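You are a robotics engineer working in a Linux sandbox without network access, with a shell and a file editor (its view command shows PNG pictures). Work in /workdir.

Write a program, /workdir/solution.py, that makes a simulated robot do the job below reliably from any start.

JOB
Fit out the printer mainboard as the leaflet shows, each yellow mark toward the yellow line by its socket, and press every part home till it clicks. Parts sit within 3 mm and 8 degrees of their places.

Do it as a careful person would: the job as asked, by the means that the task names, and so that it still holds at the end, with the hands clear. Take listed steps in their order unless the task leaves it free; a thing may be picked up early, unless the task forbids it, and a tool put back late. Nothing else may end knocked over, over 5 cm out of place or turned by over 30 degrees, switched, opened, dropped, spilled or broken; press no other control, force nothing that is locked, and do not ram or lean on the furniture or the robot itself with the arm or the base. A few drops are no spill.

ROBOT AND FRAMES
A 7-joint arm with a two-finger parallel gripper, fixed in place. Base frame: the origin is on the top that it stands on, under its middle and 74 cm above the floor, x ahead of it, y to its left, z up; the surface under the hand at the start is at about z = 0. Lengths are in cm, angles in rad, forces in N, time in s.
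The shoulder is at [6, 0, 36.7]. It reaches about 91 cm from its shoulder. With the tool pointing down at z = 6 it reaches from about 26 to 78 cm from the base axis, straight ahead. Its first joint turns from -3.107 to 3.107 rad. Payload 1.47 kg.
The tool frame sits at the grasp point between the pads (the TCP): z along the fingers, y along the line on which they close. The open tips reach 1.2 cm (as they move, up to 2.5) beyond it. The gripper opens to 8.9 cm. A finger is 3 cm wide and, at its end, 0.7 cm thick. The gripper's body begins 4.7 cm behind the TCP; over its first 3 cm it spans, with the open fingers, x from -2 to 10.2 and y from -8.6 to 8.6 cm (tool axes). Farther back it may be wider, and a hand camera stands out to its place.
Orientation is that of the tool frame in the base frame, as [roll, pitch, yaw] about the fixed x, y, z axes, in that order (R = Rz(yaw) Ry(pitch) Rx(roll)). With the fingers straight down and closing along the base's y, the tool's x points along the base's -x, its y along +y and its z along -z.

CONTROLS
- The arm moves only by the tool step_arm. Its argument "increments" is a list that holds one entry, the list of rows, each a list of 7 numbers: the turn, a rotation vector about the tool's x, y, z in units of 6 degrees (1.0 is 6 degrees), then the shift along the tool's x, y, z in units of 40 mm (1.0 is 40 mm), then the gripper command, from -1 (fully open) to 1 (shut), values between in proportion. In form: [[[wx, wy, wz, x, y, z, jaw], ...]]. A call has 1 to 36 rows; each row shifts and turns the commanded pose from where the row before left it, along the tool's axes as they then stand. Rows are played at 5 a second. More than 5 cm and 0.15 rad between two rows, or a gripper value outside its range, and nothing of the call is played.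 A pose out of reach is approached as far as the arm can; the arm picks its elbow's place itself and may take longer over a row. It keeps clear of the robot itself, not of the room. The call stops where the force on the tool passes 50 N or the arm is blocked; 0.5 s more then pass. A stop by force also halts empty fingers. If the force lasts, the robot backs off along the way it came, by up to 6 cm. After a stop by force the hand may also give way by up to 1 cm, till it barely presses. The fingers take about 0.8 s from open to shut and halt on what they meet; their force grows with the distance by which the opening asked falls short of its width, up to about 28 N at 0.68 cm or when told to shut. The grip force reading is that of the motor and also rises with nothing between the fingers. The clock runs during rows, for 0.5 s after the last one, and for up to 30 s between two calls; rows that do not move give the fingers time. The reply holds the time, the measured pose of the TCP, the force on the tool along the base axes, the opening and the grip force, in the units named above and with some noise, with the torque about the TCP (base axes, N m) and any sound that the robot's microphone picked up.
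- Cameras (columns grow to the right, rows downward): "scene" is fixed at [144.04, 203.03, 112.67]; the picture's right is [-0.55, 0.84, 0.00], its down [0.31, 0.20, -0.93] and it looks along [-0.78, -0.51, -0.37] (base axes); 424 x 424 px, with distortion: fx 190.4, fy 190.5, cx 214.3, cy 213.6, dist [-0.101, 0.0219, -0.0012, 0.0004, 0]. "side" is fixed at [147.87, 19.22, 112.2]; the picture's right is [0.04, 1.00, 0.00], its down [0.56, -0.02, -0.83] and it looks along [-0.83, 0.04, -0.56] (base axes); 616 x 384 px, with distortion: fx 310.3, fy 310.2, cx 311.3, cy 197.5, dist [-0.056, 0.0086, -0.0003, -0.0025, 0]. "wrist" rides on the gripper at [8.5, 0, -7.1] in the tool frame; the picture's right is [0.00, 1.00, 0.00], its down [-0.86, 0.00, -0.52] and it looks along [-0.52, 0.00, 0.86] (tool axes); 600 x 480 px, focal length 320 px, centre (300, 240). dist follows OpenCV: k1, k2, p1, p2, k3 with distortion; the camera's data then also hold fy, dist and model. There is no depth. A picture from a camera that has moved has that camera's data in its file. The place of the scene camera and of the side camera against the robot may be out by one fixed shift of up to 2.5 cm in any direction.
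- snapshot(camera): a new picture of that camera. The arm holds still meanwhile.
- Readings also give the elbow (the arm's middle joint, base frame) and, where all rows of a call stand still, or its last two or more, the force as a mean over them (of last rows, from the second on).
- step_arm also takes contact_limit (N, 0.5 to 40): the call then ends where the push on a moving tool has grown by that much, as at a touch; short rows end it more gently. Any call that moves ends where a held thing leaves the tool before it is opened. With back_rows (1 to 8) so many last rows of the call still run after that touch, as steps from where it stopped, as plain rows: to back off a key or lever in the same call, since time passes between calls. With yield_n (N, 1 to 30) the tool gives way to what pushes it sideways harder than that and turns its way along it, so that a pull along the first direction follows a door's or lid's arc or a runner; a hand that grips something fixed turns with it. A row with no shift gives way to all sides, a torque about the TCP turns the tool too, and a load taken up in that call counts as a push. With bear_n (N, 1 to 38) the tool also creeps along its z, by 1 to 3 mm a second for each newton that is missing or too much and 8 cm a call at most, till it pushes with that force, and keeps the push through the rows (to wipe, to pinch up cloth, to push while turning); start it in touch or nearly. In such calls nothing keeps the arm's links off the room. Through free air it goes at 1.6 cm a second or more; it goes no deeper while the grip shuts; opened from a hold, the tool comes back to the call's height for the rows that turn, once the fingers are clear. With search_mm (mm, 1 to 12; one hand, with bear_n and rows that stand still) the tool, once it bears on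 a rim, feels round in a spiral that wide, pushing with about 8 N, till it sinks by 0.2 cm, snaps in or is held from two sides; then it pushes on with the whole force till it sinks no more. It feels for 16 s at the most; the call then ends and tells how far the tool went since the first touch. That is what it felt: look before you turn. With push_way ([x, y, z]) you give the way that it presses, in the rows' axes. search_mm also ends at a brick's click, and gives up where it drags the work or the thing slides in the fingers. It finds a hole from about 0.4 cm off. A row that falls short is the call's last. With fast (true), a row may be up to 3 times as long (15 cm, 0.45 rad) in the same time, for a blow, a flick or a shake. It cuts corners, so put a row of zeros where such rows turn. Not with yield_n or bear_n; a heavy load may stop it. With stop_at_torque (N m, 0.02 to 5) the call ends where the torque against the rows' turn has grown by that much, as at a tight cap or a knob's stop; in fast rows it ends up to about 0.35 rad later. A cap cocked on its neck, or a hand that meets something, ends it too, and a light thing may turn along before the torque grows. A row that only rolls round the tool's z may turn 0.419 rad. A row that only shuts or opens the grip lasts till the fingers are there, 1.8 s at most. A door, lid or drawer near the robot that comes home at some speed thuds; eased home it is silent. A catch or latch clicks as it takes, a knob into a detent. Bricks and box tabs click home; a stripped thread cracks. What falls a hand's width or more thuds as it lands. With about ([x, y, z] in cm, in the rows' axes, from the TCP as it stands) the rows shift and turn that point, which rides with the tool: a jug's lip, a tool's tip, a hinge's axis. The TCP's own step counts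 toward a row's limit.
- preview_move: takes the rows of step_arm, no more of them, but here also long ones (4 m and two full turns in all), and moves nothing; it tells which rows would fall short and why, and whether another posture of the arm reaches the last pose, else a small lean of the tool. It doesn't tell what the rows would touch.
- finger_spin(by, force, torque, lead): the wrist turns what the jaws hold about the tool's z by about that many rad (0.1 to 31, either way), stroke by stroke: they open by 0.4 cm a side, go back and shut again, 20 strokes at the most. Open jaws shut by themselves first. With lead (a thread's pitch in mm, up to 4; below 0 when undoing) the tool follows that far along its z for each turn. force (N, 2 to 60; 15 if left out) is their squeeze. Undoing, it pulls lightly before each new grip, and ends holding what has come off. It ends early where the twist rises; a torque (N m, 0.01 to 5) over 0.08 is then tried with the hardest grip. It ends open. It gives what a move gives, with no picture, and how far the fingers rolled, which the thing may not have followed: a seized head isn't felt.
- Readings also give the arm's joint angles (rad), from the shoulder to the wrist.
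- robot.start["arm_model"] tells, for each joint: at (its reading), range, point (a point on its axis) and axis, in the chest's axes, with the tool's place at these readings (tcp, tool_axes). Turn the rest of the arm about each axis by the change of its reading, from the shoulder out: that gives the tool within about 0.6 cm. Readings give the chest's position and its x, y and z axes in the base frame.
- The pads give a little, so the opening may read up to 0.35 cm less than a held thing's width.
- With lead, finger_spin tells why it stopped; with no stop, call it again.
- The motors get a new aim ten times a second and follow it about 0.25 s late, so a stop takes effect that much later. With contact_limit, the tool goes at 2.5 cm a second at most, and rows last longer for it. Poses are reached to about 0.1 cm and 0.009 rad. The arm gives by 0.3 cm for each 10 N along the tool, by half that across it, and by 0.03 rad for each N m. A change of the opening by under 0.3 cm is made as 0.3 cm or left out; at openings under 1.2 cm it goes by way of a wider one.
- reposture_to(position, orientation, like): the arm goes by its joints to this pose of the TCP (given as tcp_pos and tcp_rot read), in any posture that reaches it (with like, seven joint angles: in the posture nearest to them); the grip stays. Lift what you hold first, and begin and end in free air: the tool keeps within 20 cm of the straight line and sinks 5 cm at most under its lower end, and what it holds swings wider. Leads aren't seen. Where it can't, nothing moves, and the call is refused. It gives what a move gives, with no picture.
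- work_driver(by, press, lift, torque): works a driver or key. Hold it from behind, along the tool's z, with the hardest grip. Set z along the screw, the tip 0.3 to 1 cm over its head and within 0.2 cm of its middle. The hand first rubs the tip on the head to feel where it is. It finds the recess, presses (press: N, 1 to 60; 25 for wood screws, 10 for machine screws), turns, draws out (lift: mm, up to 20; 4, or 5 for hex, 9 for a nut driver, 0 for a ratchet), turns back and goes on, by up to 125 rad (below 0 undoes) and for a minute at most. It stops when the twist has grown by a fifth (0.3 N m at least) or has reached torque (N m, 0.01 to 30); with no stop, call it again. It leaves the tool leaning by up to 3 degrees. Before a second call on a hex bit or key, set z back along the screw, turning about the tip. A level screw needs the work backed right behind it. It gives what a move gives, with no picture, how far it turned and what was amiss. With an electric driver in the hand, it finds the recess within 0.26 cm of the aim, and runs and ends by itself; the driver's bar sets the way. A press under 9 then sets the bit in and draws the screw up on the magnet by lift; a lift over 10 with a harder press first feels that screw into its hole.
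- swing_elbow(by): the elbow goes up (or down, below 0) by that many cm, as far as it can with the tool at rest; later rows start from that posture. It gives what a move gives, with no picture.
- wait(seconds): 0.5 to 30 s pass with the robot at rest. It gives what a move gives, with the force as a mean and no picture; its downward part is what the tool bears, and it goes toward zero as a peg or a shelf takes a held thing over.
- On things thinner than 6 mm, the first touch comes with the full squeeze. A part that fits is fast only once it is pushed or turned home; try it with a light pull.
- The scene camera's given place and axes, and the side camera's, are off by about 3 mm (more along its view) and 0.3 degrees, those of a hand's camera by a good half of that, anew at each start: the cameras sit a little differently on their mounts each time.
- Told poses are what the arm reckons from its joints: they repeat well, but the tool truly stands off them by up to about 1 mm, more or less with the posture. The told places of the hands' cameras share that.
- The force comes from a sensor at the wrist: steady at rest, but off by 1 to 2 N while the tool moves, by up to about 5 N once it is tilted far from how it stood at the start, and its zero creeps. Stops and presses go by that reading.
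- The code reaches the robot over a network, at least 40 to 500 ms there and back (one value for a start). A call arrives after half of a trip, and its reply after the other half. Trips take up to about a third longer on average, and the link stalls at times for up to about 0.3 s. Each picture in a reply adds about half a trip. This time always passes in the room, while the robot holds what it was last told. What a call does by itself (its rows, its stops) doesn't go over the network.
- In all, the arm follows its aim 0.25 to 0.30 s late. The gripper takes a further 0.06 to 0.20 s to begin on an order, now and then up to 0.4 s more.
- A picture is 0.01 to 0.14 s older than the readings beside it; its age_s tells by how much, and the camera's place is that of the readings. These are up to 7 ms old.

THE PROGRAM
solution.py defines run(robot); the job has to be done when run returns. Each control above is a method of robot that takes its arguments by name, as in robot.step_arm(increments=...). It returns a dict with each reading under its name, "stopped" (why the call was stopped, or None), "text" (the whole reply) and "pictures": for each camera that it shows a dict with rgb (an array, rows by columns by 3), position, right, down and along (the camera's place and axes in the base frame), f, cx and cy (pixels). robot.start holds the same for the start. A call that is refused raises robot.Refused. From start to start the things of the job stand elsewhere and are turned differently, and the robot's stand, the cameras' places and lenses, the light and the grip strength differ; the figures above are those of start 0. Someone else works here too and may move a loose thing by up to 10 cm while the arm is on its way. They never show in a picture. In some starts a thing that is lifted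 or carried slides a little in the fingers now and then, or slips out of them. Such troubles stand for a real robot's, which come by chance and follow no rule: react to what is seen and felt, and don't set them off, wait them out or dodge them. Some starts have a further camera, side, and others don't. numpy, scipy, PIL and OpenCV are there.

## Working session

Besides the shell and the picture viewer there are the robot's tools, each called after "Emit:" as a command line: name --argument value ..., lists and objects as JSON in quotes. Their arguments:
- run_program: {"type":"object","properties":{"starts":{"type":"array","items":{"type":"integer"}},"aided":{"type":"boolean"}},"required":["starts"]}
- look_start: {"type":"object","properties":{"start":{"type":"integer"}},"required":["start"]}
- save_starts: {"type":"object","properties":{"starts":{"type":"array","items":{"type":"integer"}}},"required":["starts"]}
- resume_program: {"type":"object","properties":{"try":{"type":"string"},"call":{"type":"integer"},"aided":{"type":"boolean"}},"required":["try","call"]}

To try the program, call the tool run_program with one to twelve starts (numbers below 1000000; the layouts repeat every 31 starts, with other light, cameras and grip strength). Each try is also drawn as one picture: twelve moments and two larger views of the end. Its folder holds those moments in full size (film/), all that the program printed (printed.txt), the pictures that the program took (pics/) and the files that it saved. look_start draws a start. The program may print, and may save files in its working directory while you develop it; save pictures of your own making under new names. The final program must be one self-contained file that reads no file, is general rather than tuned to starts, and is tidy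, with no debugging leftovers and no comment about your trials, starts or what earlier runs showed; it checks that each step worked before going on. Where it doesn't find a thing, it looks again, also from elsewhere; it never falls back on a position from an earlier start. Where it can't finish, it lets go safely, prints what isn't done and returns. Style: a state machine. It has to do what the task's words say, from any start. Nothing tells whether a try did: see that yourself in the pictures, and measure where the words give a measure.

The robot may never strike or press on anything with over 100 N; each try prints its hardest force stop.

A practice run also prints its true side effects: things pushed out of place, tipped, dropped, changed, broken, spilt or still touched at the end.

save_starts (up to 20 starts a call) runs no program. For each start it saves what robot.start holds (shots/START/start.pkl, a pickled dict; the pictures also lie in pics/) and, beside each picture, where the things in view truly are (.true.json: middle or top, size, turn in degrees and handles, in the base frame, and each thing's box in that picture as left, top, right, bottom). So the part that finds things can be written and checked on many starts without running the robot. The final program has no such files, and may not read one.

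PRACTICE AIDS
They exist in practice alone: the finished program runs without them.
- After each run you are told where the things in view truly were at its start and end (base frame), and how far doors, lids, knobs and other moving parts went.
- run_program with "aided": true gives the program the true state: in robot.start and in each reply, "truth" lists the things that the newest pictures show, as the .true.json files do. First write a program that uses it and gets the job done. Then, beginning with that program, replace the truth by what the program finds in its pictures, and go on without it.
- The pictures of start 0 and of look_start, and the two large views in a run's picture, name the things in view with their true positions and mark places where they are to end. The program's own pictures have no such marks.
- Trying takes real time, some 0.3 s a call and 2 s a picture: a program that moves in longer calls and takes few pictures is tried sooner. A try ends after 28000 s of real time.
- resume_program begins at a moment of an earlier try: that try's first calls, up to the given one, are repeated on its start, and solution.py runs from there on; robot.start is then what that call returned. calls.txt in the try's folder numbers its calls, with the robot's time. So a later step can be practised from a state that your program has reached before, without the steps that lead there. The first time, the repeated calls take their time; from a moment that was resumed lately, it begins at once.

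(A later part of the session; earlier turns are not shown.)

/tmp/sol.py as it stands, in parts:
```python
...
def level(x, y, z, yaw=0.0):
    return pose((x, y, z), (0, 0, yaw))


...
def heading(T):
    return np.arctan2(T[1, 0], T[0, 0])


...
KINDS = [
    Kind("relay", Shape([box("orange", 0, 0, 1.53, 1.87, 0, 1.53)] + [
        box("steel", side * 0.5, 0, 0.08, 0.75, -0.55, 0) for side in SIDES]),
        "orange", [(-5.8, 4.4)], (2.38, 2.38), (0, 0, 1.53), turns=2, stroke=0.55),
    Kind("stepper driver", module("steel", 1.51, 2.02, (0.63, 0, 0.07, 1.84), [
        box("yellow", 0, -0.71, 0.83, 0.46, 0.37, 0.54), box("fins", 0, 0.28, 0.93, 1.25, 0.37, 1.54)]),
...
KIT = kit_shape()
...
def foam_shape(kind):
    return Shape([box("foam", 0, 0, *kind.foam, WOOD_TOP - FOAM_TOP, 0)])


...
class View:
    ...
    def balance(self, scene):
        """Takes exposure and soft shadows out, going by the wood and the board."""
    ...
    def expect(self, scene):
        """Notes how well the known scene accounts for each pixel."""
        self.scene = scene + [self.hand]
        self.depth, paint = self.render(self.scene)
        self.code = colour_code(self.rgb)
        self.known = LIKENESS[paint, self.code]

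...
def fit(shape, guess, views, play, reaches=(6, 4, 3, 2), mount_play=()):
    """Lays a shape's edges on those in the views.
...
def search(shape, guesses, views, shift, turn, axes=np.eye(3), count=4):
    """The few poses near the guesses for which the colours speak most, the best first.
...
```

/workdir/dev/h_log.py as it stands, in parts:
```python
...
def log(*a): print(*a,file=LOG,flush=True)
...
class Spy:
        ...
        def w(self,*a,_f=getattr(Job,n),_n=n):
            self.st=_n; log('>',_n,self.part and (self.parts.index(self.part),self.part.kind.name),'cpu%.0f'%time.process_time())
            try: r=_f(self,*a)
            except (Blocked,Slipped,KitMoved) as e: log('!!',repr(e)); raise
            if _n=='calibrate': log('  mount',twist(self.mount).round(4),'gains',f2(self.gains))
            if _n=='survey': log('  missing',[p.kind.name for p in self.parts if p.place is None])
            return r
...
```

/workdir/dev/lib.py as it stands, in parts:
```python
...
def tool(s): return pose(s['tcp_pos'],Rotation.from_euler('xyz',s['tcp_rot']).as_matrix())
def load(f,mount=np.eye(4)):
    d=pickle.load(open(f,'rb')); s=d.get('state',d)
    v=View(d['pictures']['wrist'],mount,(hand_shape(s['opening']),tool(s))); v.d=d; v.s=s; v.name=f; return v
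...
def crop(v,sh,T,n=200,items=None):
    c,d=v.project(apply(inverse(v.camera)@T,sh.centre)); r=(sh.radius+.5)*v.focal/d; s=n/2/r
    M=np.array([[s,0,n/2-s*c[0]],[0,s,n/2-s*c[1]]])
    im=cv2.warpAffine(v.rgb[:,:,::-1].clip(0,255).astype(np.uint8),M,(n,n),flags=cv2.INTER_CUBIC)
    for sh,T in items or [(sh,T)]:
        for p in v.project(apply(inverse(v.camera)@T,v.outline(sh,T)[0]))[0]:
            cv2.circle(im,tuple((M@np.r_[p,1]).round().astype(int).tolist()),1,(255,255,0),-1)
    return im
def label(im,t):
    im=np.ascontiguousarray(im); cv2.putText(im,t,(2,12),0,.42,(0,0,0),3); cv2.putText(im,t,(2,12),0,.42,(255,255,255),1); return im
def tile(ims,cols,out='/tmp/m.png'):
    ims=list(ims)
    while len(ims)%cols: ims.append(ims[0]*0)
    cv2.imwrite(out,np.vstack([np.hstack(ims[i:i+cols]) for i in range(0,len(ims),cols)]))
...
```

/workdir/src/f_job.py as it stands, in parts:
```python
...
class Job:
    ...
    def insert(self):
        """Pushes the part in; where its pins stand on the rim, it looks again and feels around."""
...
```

```bash
cd /workdir; cat > dev/sum.py <<'E'
import sys,re
# one line per part: states and outcomes
for r in sys.argv[1:]:
    print('==',r); line=''; cur=None; st=''; t=''
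    for l in open(r+'/log.txt'):
        m=re.search(r' t(\d+) ',l)
        if m: t=m.group(1)
        if l.startswith('>'):
            st=l.split()[1]; m=re.search(r"\((\d+), '(.{4})",l); n=0
            if m and st not in('next_part',) and m.group(1)!=cur: cur=m.group(1); line+=f'\n {cur}{m.group(2)}@{t}:'
            if st in('locate','press','after_slip','after_block','seek_kit','review','set_down','nudge'): line+=' '+st
        elif l.startswith('  push'): w=l.split(); line+=' '+w[1]+('*' if w[3]=='True' else '')
        elif l.startswith('  sight') and st=='align' and n==0: w=re.findall(r'-?\d+\.\d+',l); line+=f' h(e{w[0]} {w[3]} {w[4]} {w[5]})'; n+=1
        elif l.startswith('!!'): line+=' '+l.strip()
        elif 'its limit' in l: line+=' FORCE'+re.search(r'at (\d+) N',l).group(1)
        elif l.startswith('Trace'): line+=' CRASH'
    print(re.sub(r'( \S+| !! no plan locate)\1{2,}',lambda m:m.group(1)+'x%d'%(len(m.group(0))//len(m.group(1))),line).replace('0.','.'))
E
python3 dev/sum.py runs/010_*; sed -n 650,700p runs/010_start31/log.txt | sed 's/ j [-0-9. ]*//' | cut -c1-150
```

```text
== runs/010_start31
 seek_kit
 0rela@48: h(e.63 -.04 -.00 -.05) -.14*
 1step@115: h(e.83 .00 .10 -.07) -.02*
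 2step@154: h(e.56 .00 -.10 .08) -.17 locate h(e.57 .00 .00 -.01) -.08 locate h(e.62 .00 -.02 .03) -.04 press .47 press .08*
 3step@348: h(e.50 .00 -.02 .03) -.21 press .46 press .09*
 4step@429: h(e.85 .01 -.04 .03) .10*
 5step@463: h(e.94 -.00 -.02 .03) .09*
 6radi@502: h(e.83 .01 -.00 .01) RIM .15 locate h(e.85 -.07 .00 -.08) -.20*
 7proc@601: h(e.63 .02 .00 .03) -.35 press .35 press FORCE306 -.01*
 8blue@680: h(e.43 .00 .02 -.02) .22 press .12 locate set_down locate set_down locate set_down locate h(e.52 -.01 -.00 -.06) .08 locate set_down locate h(e.83 -.00 -.01 -.04) RIMx10 -.35 locate locate set_down locate
== runs/010_start36
 seek_kit
 0rela@48: h(e.52 .03 .00 -.04) -.12*
 1step@112: h(e.86 -.00 .07 .04) .03*
 2step@150: h(e.68 .00 -.02 -.00) .38 press .05* press .03
 3step@236: h(e.50 .00 -.01 .01) .09
 4step@275: h(e.68 .00 .03 -.02) -.34 locate h(e.58 .00 .06 .05) RIMx11 -.07*
 5step@489: h(e.77 .01 .00 -.00) -.00*
 6radi@524: h(e.22 .00 .00 -.00) .40 locate h(e.32 .01 .00 -.00) -.08*
 7proc@624: h(e.42 -.01 .00 .00) -.09*
 8blue@660: h(e.00 .00 .00 -.00) RIM .06 press .27 locate h(e.43 .00 -.02 .02) -.30 press .28 locate h(e.86 .00 -.01 .01) RIMx3 -.21*
 9red @895: h(e.57 .00x3) .03*
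 10menu@926: locate !! Slipped() after_slip locate !! Blocked('it found no way there; nothing moved') after_block !! Blocked('it found no way there; nothing moved') after_block !! Blocked('it found no way there; nothing moved') after_block !! Blocked('it found no way there; nothing moved') after_block !! Blocked('it found no way there; nothing moved') after_block !! Blocked('it found no way there; nothing moved') after_block !! Blocked('it found no way there; nothing moved') after_block !! Blocked('it found no way there; nothing moved') after_block !! Blocked('it found no way there; nothing moved') after_block !! Blocked('it found no way there; nothing moved') after_block !! Blocked('it found no way there; nothing moved') after_block !! Blocked('it found no way there; nothing moved') after_block !! Blocked('it found no way there; nothing moved') after_block !! Blocked('it found no way there; nothing moved') after_block !! Blocked('it found no way there; nothing moved') after_block !! Blocked('it found no way there; nothing moved') after_block !! Blocked('it found no way there; nothing moved') after_block !! Blocked('it found no way there; nothing moved') after_block !! Blocked('it found no way there; nothing moved') after_block !! Blocked('it found no way there; nothing moved') after_block !! Blocked('it found no way there; nothing moved') after_block !! Blocked('it found no way there; nothing moved') after_block !! Blocked('it found no way there; nothing moved') after_block !! Blocked('it found no way there; nothing moved') after_block !! Blocked('it found no way there; nothing moved') after_block !! Blocked('it found no way there; nothing moved')
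== runs/010_start59
 seek_kit
 0rela@41: h(e.61 -.03 .00 -.04) -.02*
 1step@97: h(e.90 .00 .04 -.01) .05*
 2step@126: h(e.78 -.04 -.00 -.02) .02*
 3step@156: h(e.90 -.00 -.01 .02) .12*
 4step@182: h(e.72 -.00 .03 -.01) .10 press .51 press .09*
 5step@240: h(e.60 -.01 -.00 -.01) -.31 press -.31 locate h(e.15 -.01 -.00 -.00) .02 press .56*
 6radi@343: h(e.83 -.04 .00 -.03) .22* press .20 press .24 press .22 press .22 press .24 press .21 press .22 press .21 press .22 press
   #403 step t632 [0.35 -0.04 6.68] F [0.4, 0.6, 0.1] o 2.2
   #404 step t634 [0.43 -0.03 12.96] F [-0.1, 0.7, 0.8] o 2.2
> check (7, 'processor module') cpu55
   #405 snap 58
   kit d [0.05 0.01 -0.01 -0.00 -0.00 0.01]
  sight e0.46 c0.72 g1.8 d [0.00 -0.01 0.04 0.00 0.00 0.01] at [0.20 -0.01 3.42 0.00 0.00 0.01]
  sight e0.63 c0.69 g1.5 d [-0.00 -0.00 -0.02 0.00 0.00 0.01] at [0.20 -0.00 3.76 0.00 0.00 0.01]
> press (7, 'processor module') cpu55
   #406 repo t637 [0.28 -0.04 12.99] F [0.2, 0.2, 0.0] o 2.2
   #407 step t638 [0.32 0.02 9.96] F [-0.1, 0.3, 0.4] o 2.2
   #408 step t640 [0.33 0.01 9.98] F [0.0, 0.4, 0.3] o 0.0
   #409 step t641 [0.25 0.07 8.10] F [0.2, 0.5, 0.2] o 0.0
   #410 step t642 [0.31 0.03 7.83] F [-0.2, 0.2, 0.7] o 0.0
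   #411 step t643 [0.34 0.01 7.51] F [0.2, 0.3, 0.3] o 0.0
   #412 step t644 [0.33 0.02 7.48] F [-1.4, 1.2, 3.6] o 0.0
   #413 step t646 [0.33 0.02 7.47] F [-2.7, 1.0, 6.7] o 0.0
   #414 step t647 [0.33 0.02 7.46] F [-3.2, 2.4, 10.4] o 0.0
   #415 step t648 [0.34 0.01 7.46] F [-2.9, 1.9, 13.3] o 0.0
   #416 step t649 [0.33 0.02 7.40] F [-5.1, 3.1, 18.1] o 0.0
   #417 step t650 [0.33 0.01 7.39] F [-5.0, 2.5, 21.5] o 0.0
   #418 step t652 [0.34 0.01 7.38] F [-5.2, 3.7, 25.5] o 0.0
   #419 step t653 [0.35 0.00 7.37] F [-5.3, 3.3, 28.6] o 0.0
   #420 step t654 [0.35 0.00 7.37] F [-7.3, 4.5, 33.4] o 0.0
   #421 step t655 [0.36 0.00 7.36] F [-7.2, 4.3, 36.7] o 0.0
   #422 step t657 [0.37 0.00 7.35] F [-7.2, 4.0, 39.7] o 0.0
  push 0.35 click False F [-7.20 4.00 39.70] off [-0.07 0.00 -0.35]
   #423 step t658 [0.46 -0.04 12.89] F [0.1, 0.5, 0.3] o 0.0
> check (7, 'processor module') cpu55
   #424 snap 59
   kit d [-0.03 0.01 0.02 -0.00 -0.00 -0.00]
  sight e0.59 c0.78 g2.6 d [-0.00 -0.01 0.02 0.00 0.00 0.01] at [0.20 -0.01 3.40 0.00 0.00 0.01]
  sight e0.57 c0.67 g1.5 d [0.00 -0.01 0.02 0.01 0.00 0.01] at [0.20 -0.01 3.80 0.01 0.00 0.01]
> press (7, 'processor module') cpu55
   #425 repo t660 [0.24 -0.02 13.05] F [0.7, 0.8, 0.3] o 0.0
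   #426 step t662 [0.32 -0.00 9.93] F [0.2, 0.5, 0.6] o 0.0
   #427 step t663 [0.33 -0.00 9.96] F [0.4, 0.5, 0.7] o 0.0
   #428 step t664 [0.33 0.08 8.07] F [0.3, 0.6, 0.5] o 0.0
   #429 step t666 [0.29 -0.02 7.83] F [0.2, 0.6, 0.6] o 0.0
   #430 step t667 [0.31 -0.01 7.50] F [0.2, 0.7, 0.3] o 0.0
   #431 step t668 [0.31 -0.00 7.39] F [-1.1, 1.4, 3.3] o 0.0
   #432 step t669 [0.05 -0.02 7.43] F [-2.6, 4.8, 20.1] o 0.0
   #433 step t671 [0.10 0.08 7.48] F [0.2, -1.9, 6.2] o 0.0
   #434 step t672 [0.09 0.10 7.48] F [-5.0, 0.7, 13.2] o 0.0
   #435 step t673 [0.09 0.10 7.48] F [-5.7, 1.8, 17.3] o 0.0
   #436 step t674 [0.10 0.09 7.47] F [-5.7, 1.7, 20.4] o 0.0
   #437 step t676 [0.14 0.07 7.43] F [-5.9, 2.4, 23.3] o 0.0
   #438 step t677 [0.16 0.07 7.39] F [-7.2, 3.3, 26.5] o 0.0
   #439 step t678 [-0.34 0.06 6.99] F [-0.9, 1.1, 2.6] o 0.0stopped in row 1: the force on the tool passed its limit at 306 N (the readings are from a
  push -0.01 click True F [-0.90 1.10 2.60] off [0.64 0.06 0.01]
   #440 step t680 [-0.32 -0.05 12.97] F [0.3, 0.5, 0.4] o 0.0
> check (7, 'processor module') cpu55
```

```bash
cd /workdir; cat > dev/seg.py <<'E'
import sys,re
# seg.py run part [from to] : compact log of one part
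r,p=sys.argv[1],sys.argv[2]; on=False; out=[]
for l in open(r+'/log.txt'):
    if l.startswith('>'):
        on=f'({p},' in l
        if on: out.append('\n>'+l.split()[1])
        continue
    if not on: continue
    m=re.match(r'\s+#(\d+) (\w+) t(\d+) (\[.*?\]) F (\[.*?\]) o (\S+) j ((?:\S+ ){7})(.*)',l)
    if m:
        st=[o for o in out if o.startswith('\n>')][-1][2:]
        if st in('insert','press','grip','set_down','let_go') or m.group(8).strip(): out.append(f" #{m.group(1)}{m.group(4)}{m.group(5).replace(',','')}"+(f'o{m.group(6)}' if st=='grip' else '')+m.group(8).strip()[:60])
    elif 'snap' in l: out.append(' '+l.strip().replace(' snap ','s'))
    else: out.append(' |'+l.strip())
s=''.join(out).replace('-0.00','0').replace('0.00','0').replace(' 0.',' .').replace('-0.','-.').replace('[0.','[.').split('\n')
print('\n'.join(s[int(sys.argv[3]):int(sys.argv[4])] if len(sys.argv)>3 else s))
E
python3 dev/seg.py runs/010_start31 3; python3 dev/seg.py runs/010_start36 2 0 11; python3 dev/seg.py runs/010_start31 7 0 7
```

```text
>approach |plan socket [3.20 4.60 3.38] close [1 0 0] tip [0 .10 .44] lean -0 0 w .93 [1.00 1.00] fall 0 cost .60 #209s35 |kit d [-.04 0 .03 0 0 0] |sight e0.97 c0.78 g2.2 d [.09 .06 0 0 0 .01] at [27.65 1.39 2.44 0 0 0]
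>grip #210[27.68 1.50 7.88][.7 .3 .3]o1.89 #211[27.67 1.50 5.78][.1 .4 .7]o1.89 #212[27.67 1.53 5.43][.1 .2 .7]o1.89 #213[27.62 1.52 5.46][2.5 .5 1.7]o0.96
>carry
>align #216s36 |kit d [.03 -.05 -.05 0 -.01 .02] |sight e0.50 c0.85 g1.4 d [0 -.02 .03 0 0 0] at [3.13 4.53 6.55 0 0 0] |sight e0.68 c0.92 g1.6 d [0 .04 -.03 0 0 0] at [3.13 3.82 5.66 -.01 0 0] |sight e0.63 c0.96 g1.7 d [0 .01 -.01 0 0 0] at [3.13 4.05 5.80 .09 0 0]
>insert #217[3.15 5.41 8.27][.5 .1 .4] #218[3.18 5.41 8.05][.6 -.1 .5] #219[3.16 5.41 7.76][.0 -.1 .5] #220[3.18 5.41 7.52][.3 .1 .6] #221[3.18 5.39 7.33][.6 .2 .7] #222[3.17 5.40 7.13][.2 .2 .6] #223[3.14 5.41 7.08][-.1 .9 3.4] #224[3.14 5.42 7.07][-.4 .8 6.0] #225[3.13 5.42 7.07][-1.7 2.1 10.7] #226[3.12 5.42 7.07][-1.5 2.1 13.5] #227[3.11 5.42 7.06][-2.8 3.2 18.1] #228[3.11 5.41 7.06][-3.0 3.4 21.7] #229[3.11 5.41 7.06][-3.1 4.6 25.5] #230[3.11 5.41 7.05][-4.4 4.5 29.4] |push -.21 click False F [-4.40 4.50 29.40] off [-.01 -.09 .21]
>let_go #231[3.13 5.42 7.06][.4 .2 .8] #232[3.12 5.42 7.04][.3 .0 .4] #233[3.05 5.44 13.02][.1 .2 .2]
>check #234s37 |kit d [.02 .02 .02 .01 .01 -.02] |sight e0.74 c0.72 g2.0 d [-.01 -.01 .13 0 -.01 0] at [3.19 4.59 3.51 0 -.01 0] |sight e0.93 c0.82 g2.3 d [-.01 -.01 .10 0 0 0] at [3.19 4.59 3.88 0 0 0]
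>press #235[3.23 4.74 13.04][.2 .6 .3] #236[3.15 4.68 10.36][.1 -.1 -.1] #237[3.18 4.65 10.34][-.1 .1 .3] #238[3.16 4.75 8.47][.2 .1 .4] #239[3.25 4.68 8.17][.4 .0 .3] #240[3.13 4.69 7.96][.3 -.2 2.1] #241[3.14 4.69 7.94][.2 1.1 6.6] #242[3.14 4.69 7.92][-.9 .8 10.6] #243[3.14 4.70 7.92][-.3 1.6 12.4] #244[3.14 4.70 7.89][-1.5 1.3 15.8] #245[3.14 4.70 7.88][-3.4 2.5 20.6] #246[3.15 4.70 7.87][-3.5 2.6 24.1] #247[3.15 4.70 7.86][-3.7 4.1 28.1] #248[3.15 4.70 7.86][-5.2 4.1 32.0] #249[3.16 4.69 7.85][-5.0 3.8 35.0] #250[3.16 4.69 7.84][-4.8 3.6 37.9] #251[3.17 4.69 7.84][-5.0 4.8 42.0] |push .46 click False F [-5.00 4.80 42.00] off [.03 -.01 -.46] #252[3.17 4.59 12.96][.2 .2 .8]
>check #253s38 |kit d [0 -.01 -.01 -.01 .01 -.01] |sight e1.00 c0.91 g2.9 d [.01 0 .20 0 .01 0] at [3.21 4.60 3.58 0 .01 0] |sight e0.98 c0.90 g2.9 d [-.01 0 -.12 0 0 0] at [3.19 4.60 3.66 0 0 0]
>press #254[3.22 4.72 13.02][.3 .1 .3] #255[3.16 4.71 10.38][.4 .0 .4] #256[3.19 4.70 10.38][.6 .1 .6] #257[3.19 4.71 8.40][.1 -.8 .8] #258[3.17 4.71 8.17][.3 .2 .7] #259[3.18 4.72 7.89][.2 .5 .7] #260[3.19 4.70 7.70][.3 .1 .5] #261[3.17 4.72 7.61][.0 .1 3.5] #262[3.17 4.72 7.59][.2 .1 6.3] #263[3.15 4.73 7.58][-1.2 .8 10.5] #264[3.19 4.71 7.47][-1.7 1.6 12.6]{'heard': 'snap'} |push .09 click True F [-1.70 1.60 12.60] off [.01 .01 -.09] #265[3.25 4.67 13.00][.1 .3 .5]
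>check #266s39 |kit d [0 .02 0 0 0 .02] |sight e0.96 c0.89 g2.8 d [0 0 .08 0 0 0] at [3.20 4.60 3.46 0 0 0] |sight e0.95 c0.89 g2.9 d [-.02 0 -.23 0 -.01 0] at [3.18 4.60 3.55 0 -.01 0]
>next_part

>approach |plan socket [.40 4.60 3.38] close [-1  0  0] tip [0 .10 .44] lean 0 0 w .93 [1.00 1.00] fall 0 cost .64 #77s18 |kit d [-.01 -.07 -.04 -.01 .03 .13] |sight e0.96 c0.82 g2.6 d [.06 .12 0 0 0 0] at [15.99 8.56 2.44 0 0 0]
>grip #78[15.96 8.69 7.95][-.1 .2 -.1]o1.96 #79[16.03 8.67 5.83][.0 .0 .2]o1.96 #80[15.92 8.72 5.42][.1 .2 .0]o1.96 #81[15.93 8.72 5.45][-.1 .5 .4]o0.96
>carry
>align #84s19 |kit d [.02 .07 .03 .01 -.04 -.10] |sight e0.68 c0.65 g1.1 d [0 -.02 0 0 0 0] at [.37 4.56 6.64 0 0 0] |sight e0.73 c0.66 g1.2 d [0 .02 .03 0 0 0] at [.37 4.21 6.71 -.26 0 0] |sight e0.65 c0.63 g1.2 d [0 -.02 -.03 0 0 0] at [.36 4.64 6.37 -.26 0 0]
>insert #85[.49 4.34 7.34][.0 -.1 -.2] #86[.34 4.35 7.14][-.1 .0 -.1] #87[.48 4.32 7.10][-1.0 -2.2 5.9] #88[.30 4.31 6.76][.4 -2.1 5.4] #89[.31 4.31 6.76][-.5 -4.2 9.9] #90[.31 4.30 6.76][-.8 -4.2 13.5] #91[.31 4.30 6.75][-1.1 -4.3 16.9] #92[.31 4.29 6.75][-1.4 -4.3 20.5] #93[.32 4.28 6.75][-1.9 -4.6 24.1] #94[.31 4.28 6.74][-2.1 -4.7 27.9] #95[.32 4.27 6.74][-2.5 -4.7 31.3] |push .38 click False F [-2.50 -4.70 31.30] off [-.01 .08 -.40]
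>let_go #96[.32 4.26 6.74][-.6 -.6 3.3] #97[.35 4.24 6.66][.8 1.7 .3] #98[.37 4.30 13.00][.0 .3 -.2]
>check #99s20 |kit d [-.05 -.01 -.02 -.01 0 .17] |sight e1.00 c0.77 g2.1 d [0 .01 .18 0 0 0] at [.40 4.61 3.56 0 0 0] |sight e1.00 c0.78 g2.1 d [0 -.01 -.15 .01 0 0] at [.40 4.59 3.63 .01 0 0]
>press #100[.38 4.66 12.95][-.1 -.2 -.1] #101[.44 4.64 10.44][-.2 -.1 .0] #102[.40 4.67 10.42][-.2 .2 -.1] #103[.40 4.78 8.39][-.3 -.4 .0] #104[.45 4.74 8.17][.0 -.1 .0] #105[.39 4.64 7.88][.0 .0 -.2] #106[.39 4.68 7.66][-.1 .1 -.1] #107[.42 4.67 7.59][-.3 -.2 2.3] #108[.43 4.66 7.58][-.6 -.8 5.7] #109[.42 4.65 7.57][-.8 -1.7 9.5] #110[.43 4.65 7.56][-.3 -2.5 11.4] #111[.43 4.64 7.56][-1.3 -2.6 14.8] #112[.46 4.65 7.54][-1.4 -4.5 19.0] #113[.42 4.65 7.43][-1.6 -5.5 21.6]{'heard': 'snap'} |push .05 click True F [-1.60 -5.50 21.60] off [.02 .05 -.05] #114[.37 4.67 13.05][-.3 -.2 -.1]
>check #115s21 |kit d [-.01 .03 0 .01 0 -.11] |sight e0.76 c0.80 g2.7 d [0 0 .08 0 0 0] at [.40 4.60 3.46 0 0 0] |sight e0.83 c0.72 g2.5 d [.01 0 -.13 0 0 0] at [.41 4.60 3.65 0 0 0]
>press #116[.48 4.71 13.06][.0 -.1 -.2] #117[.43 4.66 10.40][-.2 .1 -.2] #118[.39 4.68 10.37][-.1 -.3 -.3] #119[.38 4.70 8.33][.0 -.8 -.5] #120[.38 4.70 8.14][.0 -.2 -.2] #121[.36 4.69 7.93][.0 -.3 -.3] #122[.37 4.70 7.72][-.3 -.1 -.2] #123[.37 4.70 7.54][-.2 -.2 -.2] #124[.37 4.71 7.45][-.7 -1.5 2.7] #125[.37 4.69 7.45][-1.2 -3.0 6.6] #126[.39 4.68 7.44][-1.8 -3.4 10.2] #127[.40 4.68 7.44][-1.0 -4.0 13.6] #128[.40 4.69 7.43][-1.2 -4.9 16.9] #129[.40 4.69 7.43][-1.6 -5.3 20.4] #130[.40 4.69 7.43][-1.6 -5.6 23.9] #131[.40 4.68 7.42][-3.1 -5.4 27.4] #132[.40 4.69 7.42][-2.3 -6.0 30.8] #133[.40 4.69 7.42][-2.4 -6.2 34.2] #134[.40 4.69 7.41][-2.4 -6.3 37.6] |push .03 click False F [-2.40 -6.30 37.60] off [0 .01 -.03] #135[.37 4.69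 13.01][-.3 -.8 -.2]

>approach |plan socket [.20 0 3.38] close [0 1 0] tip [.10 0 .48] lean 0 0 w 1.14 [1.00 1.00] fall 0 cost .67 #387s56 |kit d [.07 .09 -.02 0 -.03 .05] |sight e0.91 c0.75 g5.3 d [-.02 -.01 0 0 0 0] at [-16.04 5.47 2.45 0 0 1.57]
>grip #388[-16.04 5.59 7.94][.1 .1 .3]o2.05 #389[-16.00 5.59 5.85][.0 .4 .4]o2.05 #390[-16.01 5.56 5.49][.6 .7 .7]o2.05 #391[-16.06 5.60 5.50][2.3 .5 1.8]o1.21
>carry
>align #394s57 |kit d [-.09 -.08 .03 .01 .03 -.06] |sight e0.63 c0.72 g2.5 d [.02 0 .03 0 0 0] at [.29 .10 6.63 0 0 0] |sight e0.65 c0.68 g2.9 d [-.03 0 -.01 0 0 0] at [.94 .10 6.05 0 -.19 0] |sight e0.55 c0.68 g2.9 d [0 0 .01 0 0 0] at [.93 .10 6.02 0 -.16 0]
>insert #395[.33 .01 8.07][-.1 1.1 .3] #396[.32 .02 7.81][.3 .6 .4] #397[.33 .01 7.53][.0 .7 .1] #398[.34 -.02 7.34][.2 .6 .4] #399[.35 -.03 7.10][-.1 .6 .3] #400[.37 -.04 6.89][-.5 1.3 .2] #401[.37 -.04 6.67][.1 1.3 .1] |push -.35 click False F [.10 1.30 .10] off [-.09 -.04 .34]
>let_go #402[.35 -.04 6.68][.2 .7 -.1] #403[.35 -.04 6.68][.4 .6 .1] #404[.43 -.03 12.96][-.1 .7 .8]
```

```bash
cd /workdir; cat >> dev/lib.py <<'E'
def reload(f,look=True):
    """a harness snapshot as the job saw it"""
    d=pickle.load(open(f,'rb')); v=load(f,d['mount']); v.rgb*=d['gains']
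    kinds=[k for k in KINDS for _ in k.sockets]; v.kind=kinds[d['part']] if d['part'] is not None else None
    def scene(B): return [(KIT,B)]+[(foam_shape(k),B@F[0]) for k,F in zip(kinds,d['foams']) if F]+[(k.shape,B@P) for i,(k,P) in enumerate(zip(kinds,d['places'])) if P is not None and i!=d['part']]
    B=d['kit']; v.balance(scene(B)); v.expect(scene(B)[1:])
    if look: B,v.edges=fit(KIT,level(*B[:2,3],0,heading(B)),[v],(0.2,0.2,0.04,0.001,0.001,0.01),(14,8,4,2))
    v.expect(scene(B)); v.kit=B; v.tool=tool(v.s); return v
E
cat > /tmp/t.py <<'E'
import sys; sys.path.insert(0,'dev')
from lib import *
ims=[]
for f in sorted(glob.glob('runs/010_start3[16]/s*_align.pkl'))[:32]:
    v=reload(f); T=v.tool@v.d['held']
    ims.append(label(crop(v,v.kind.shape,T,220),f[14:21]))
tile(ims,8)
E
python3 /tmp/t.py
```

```text
(no output)
```

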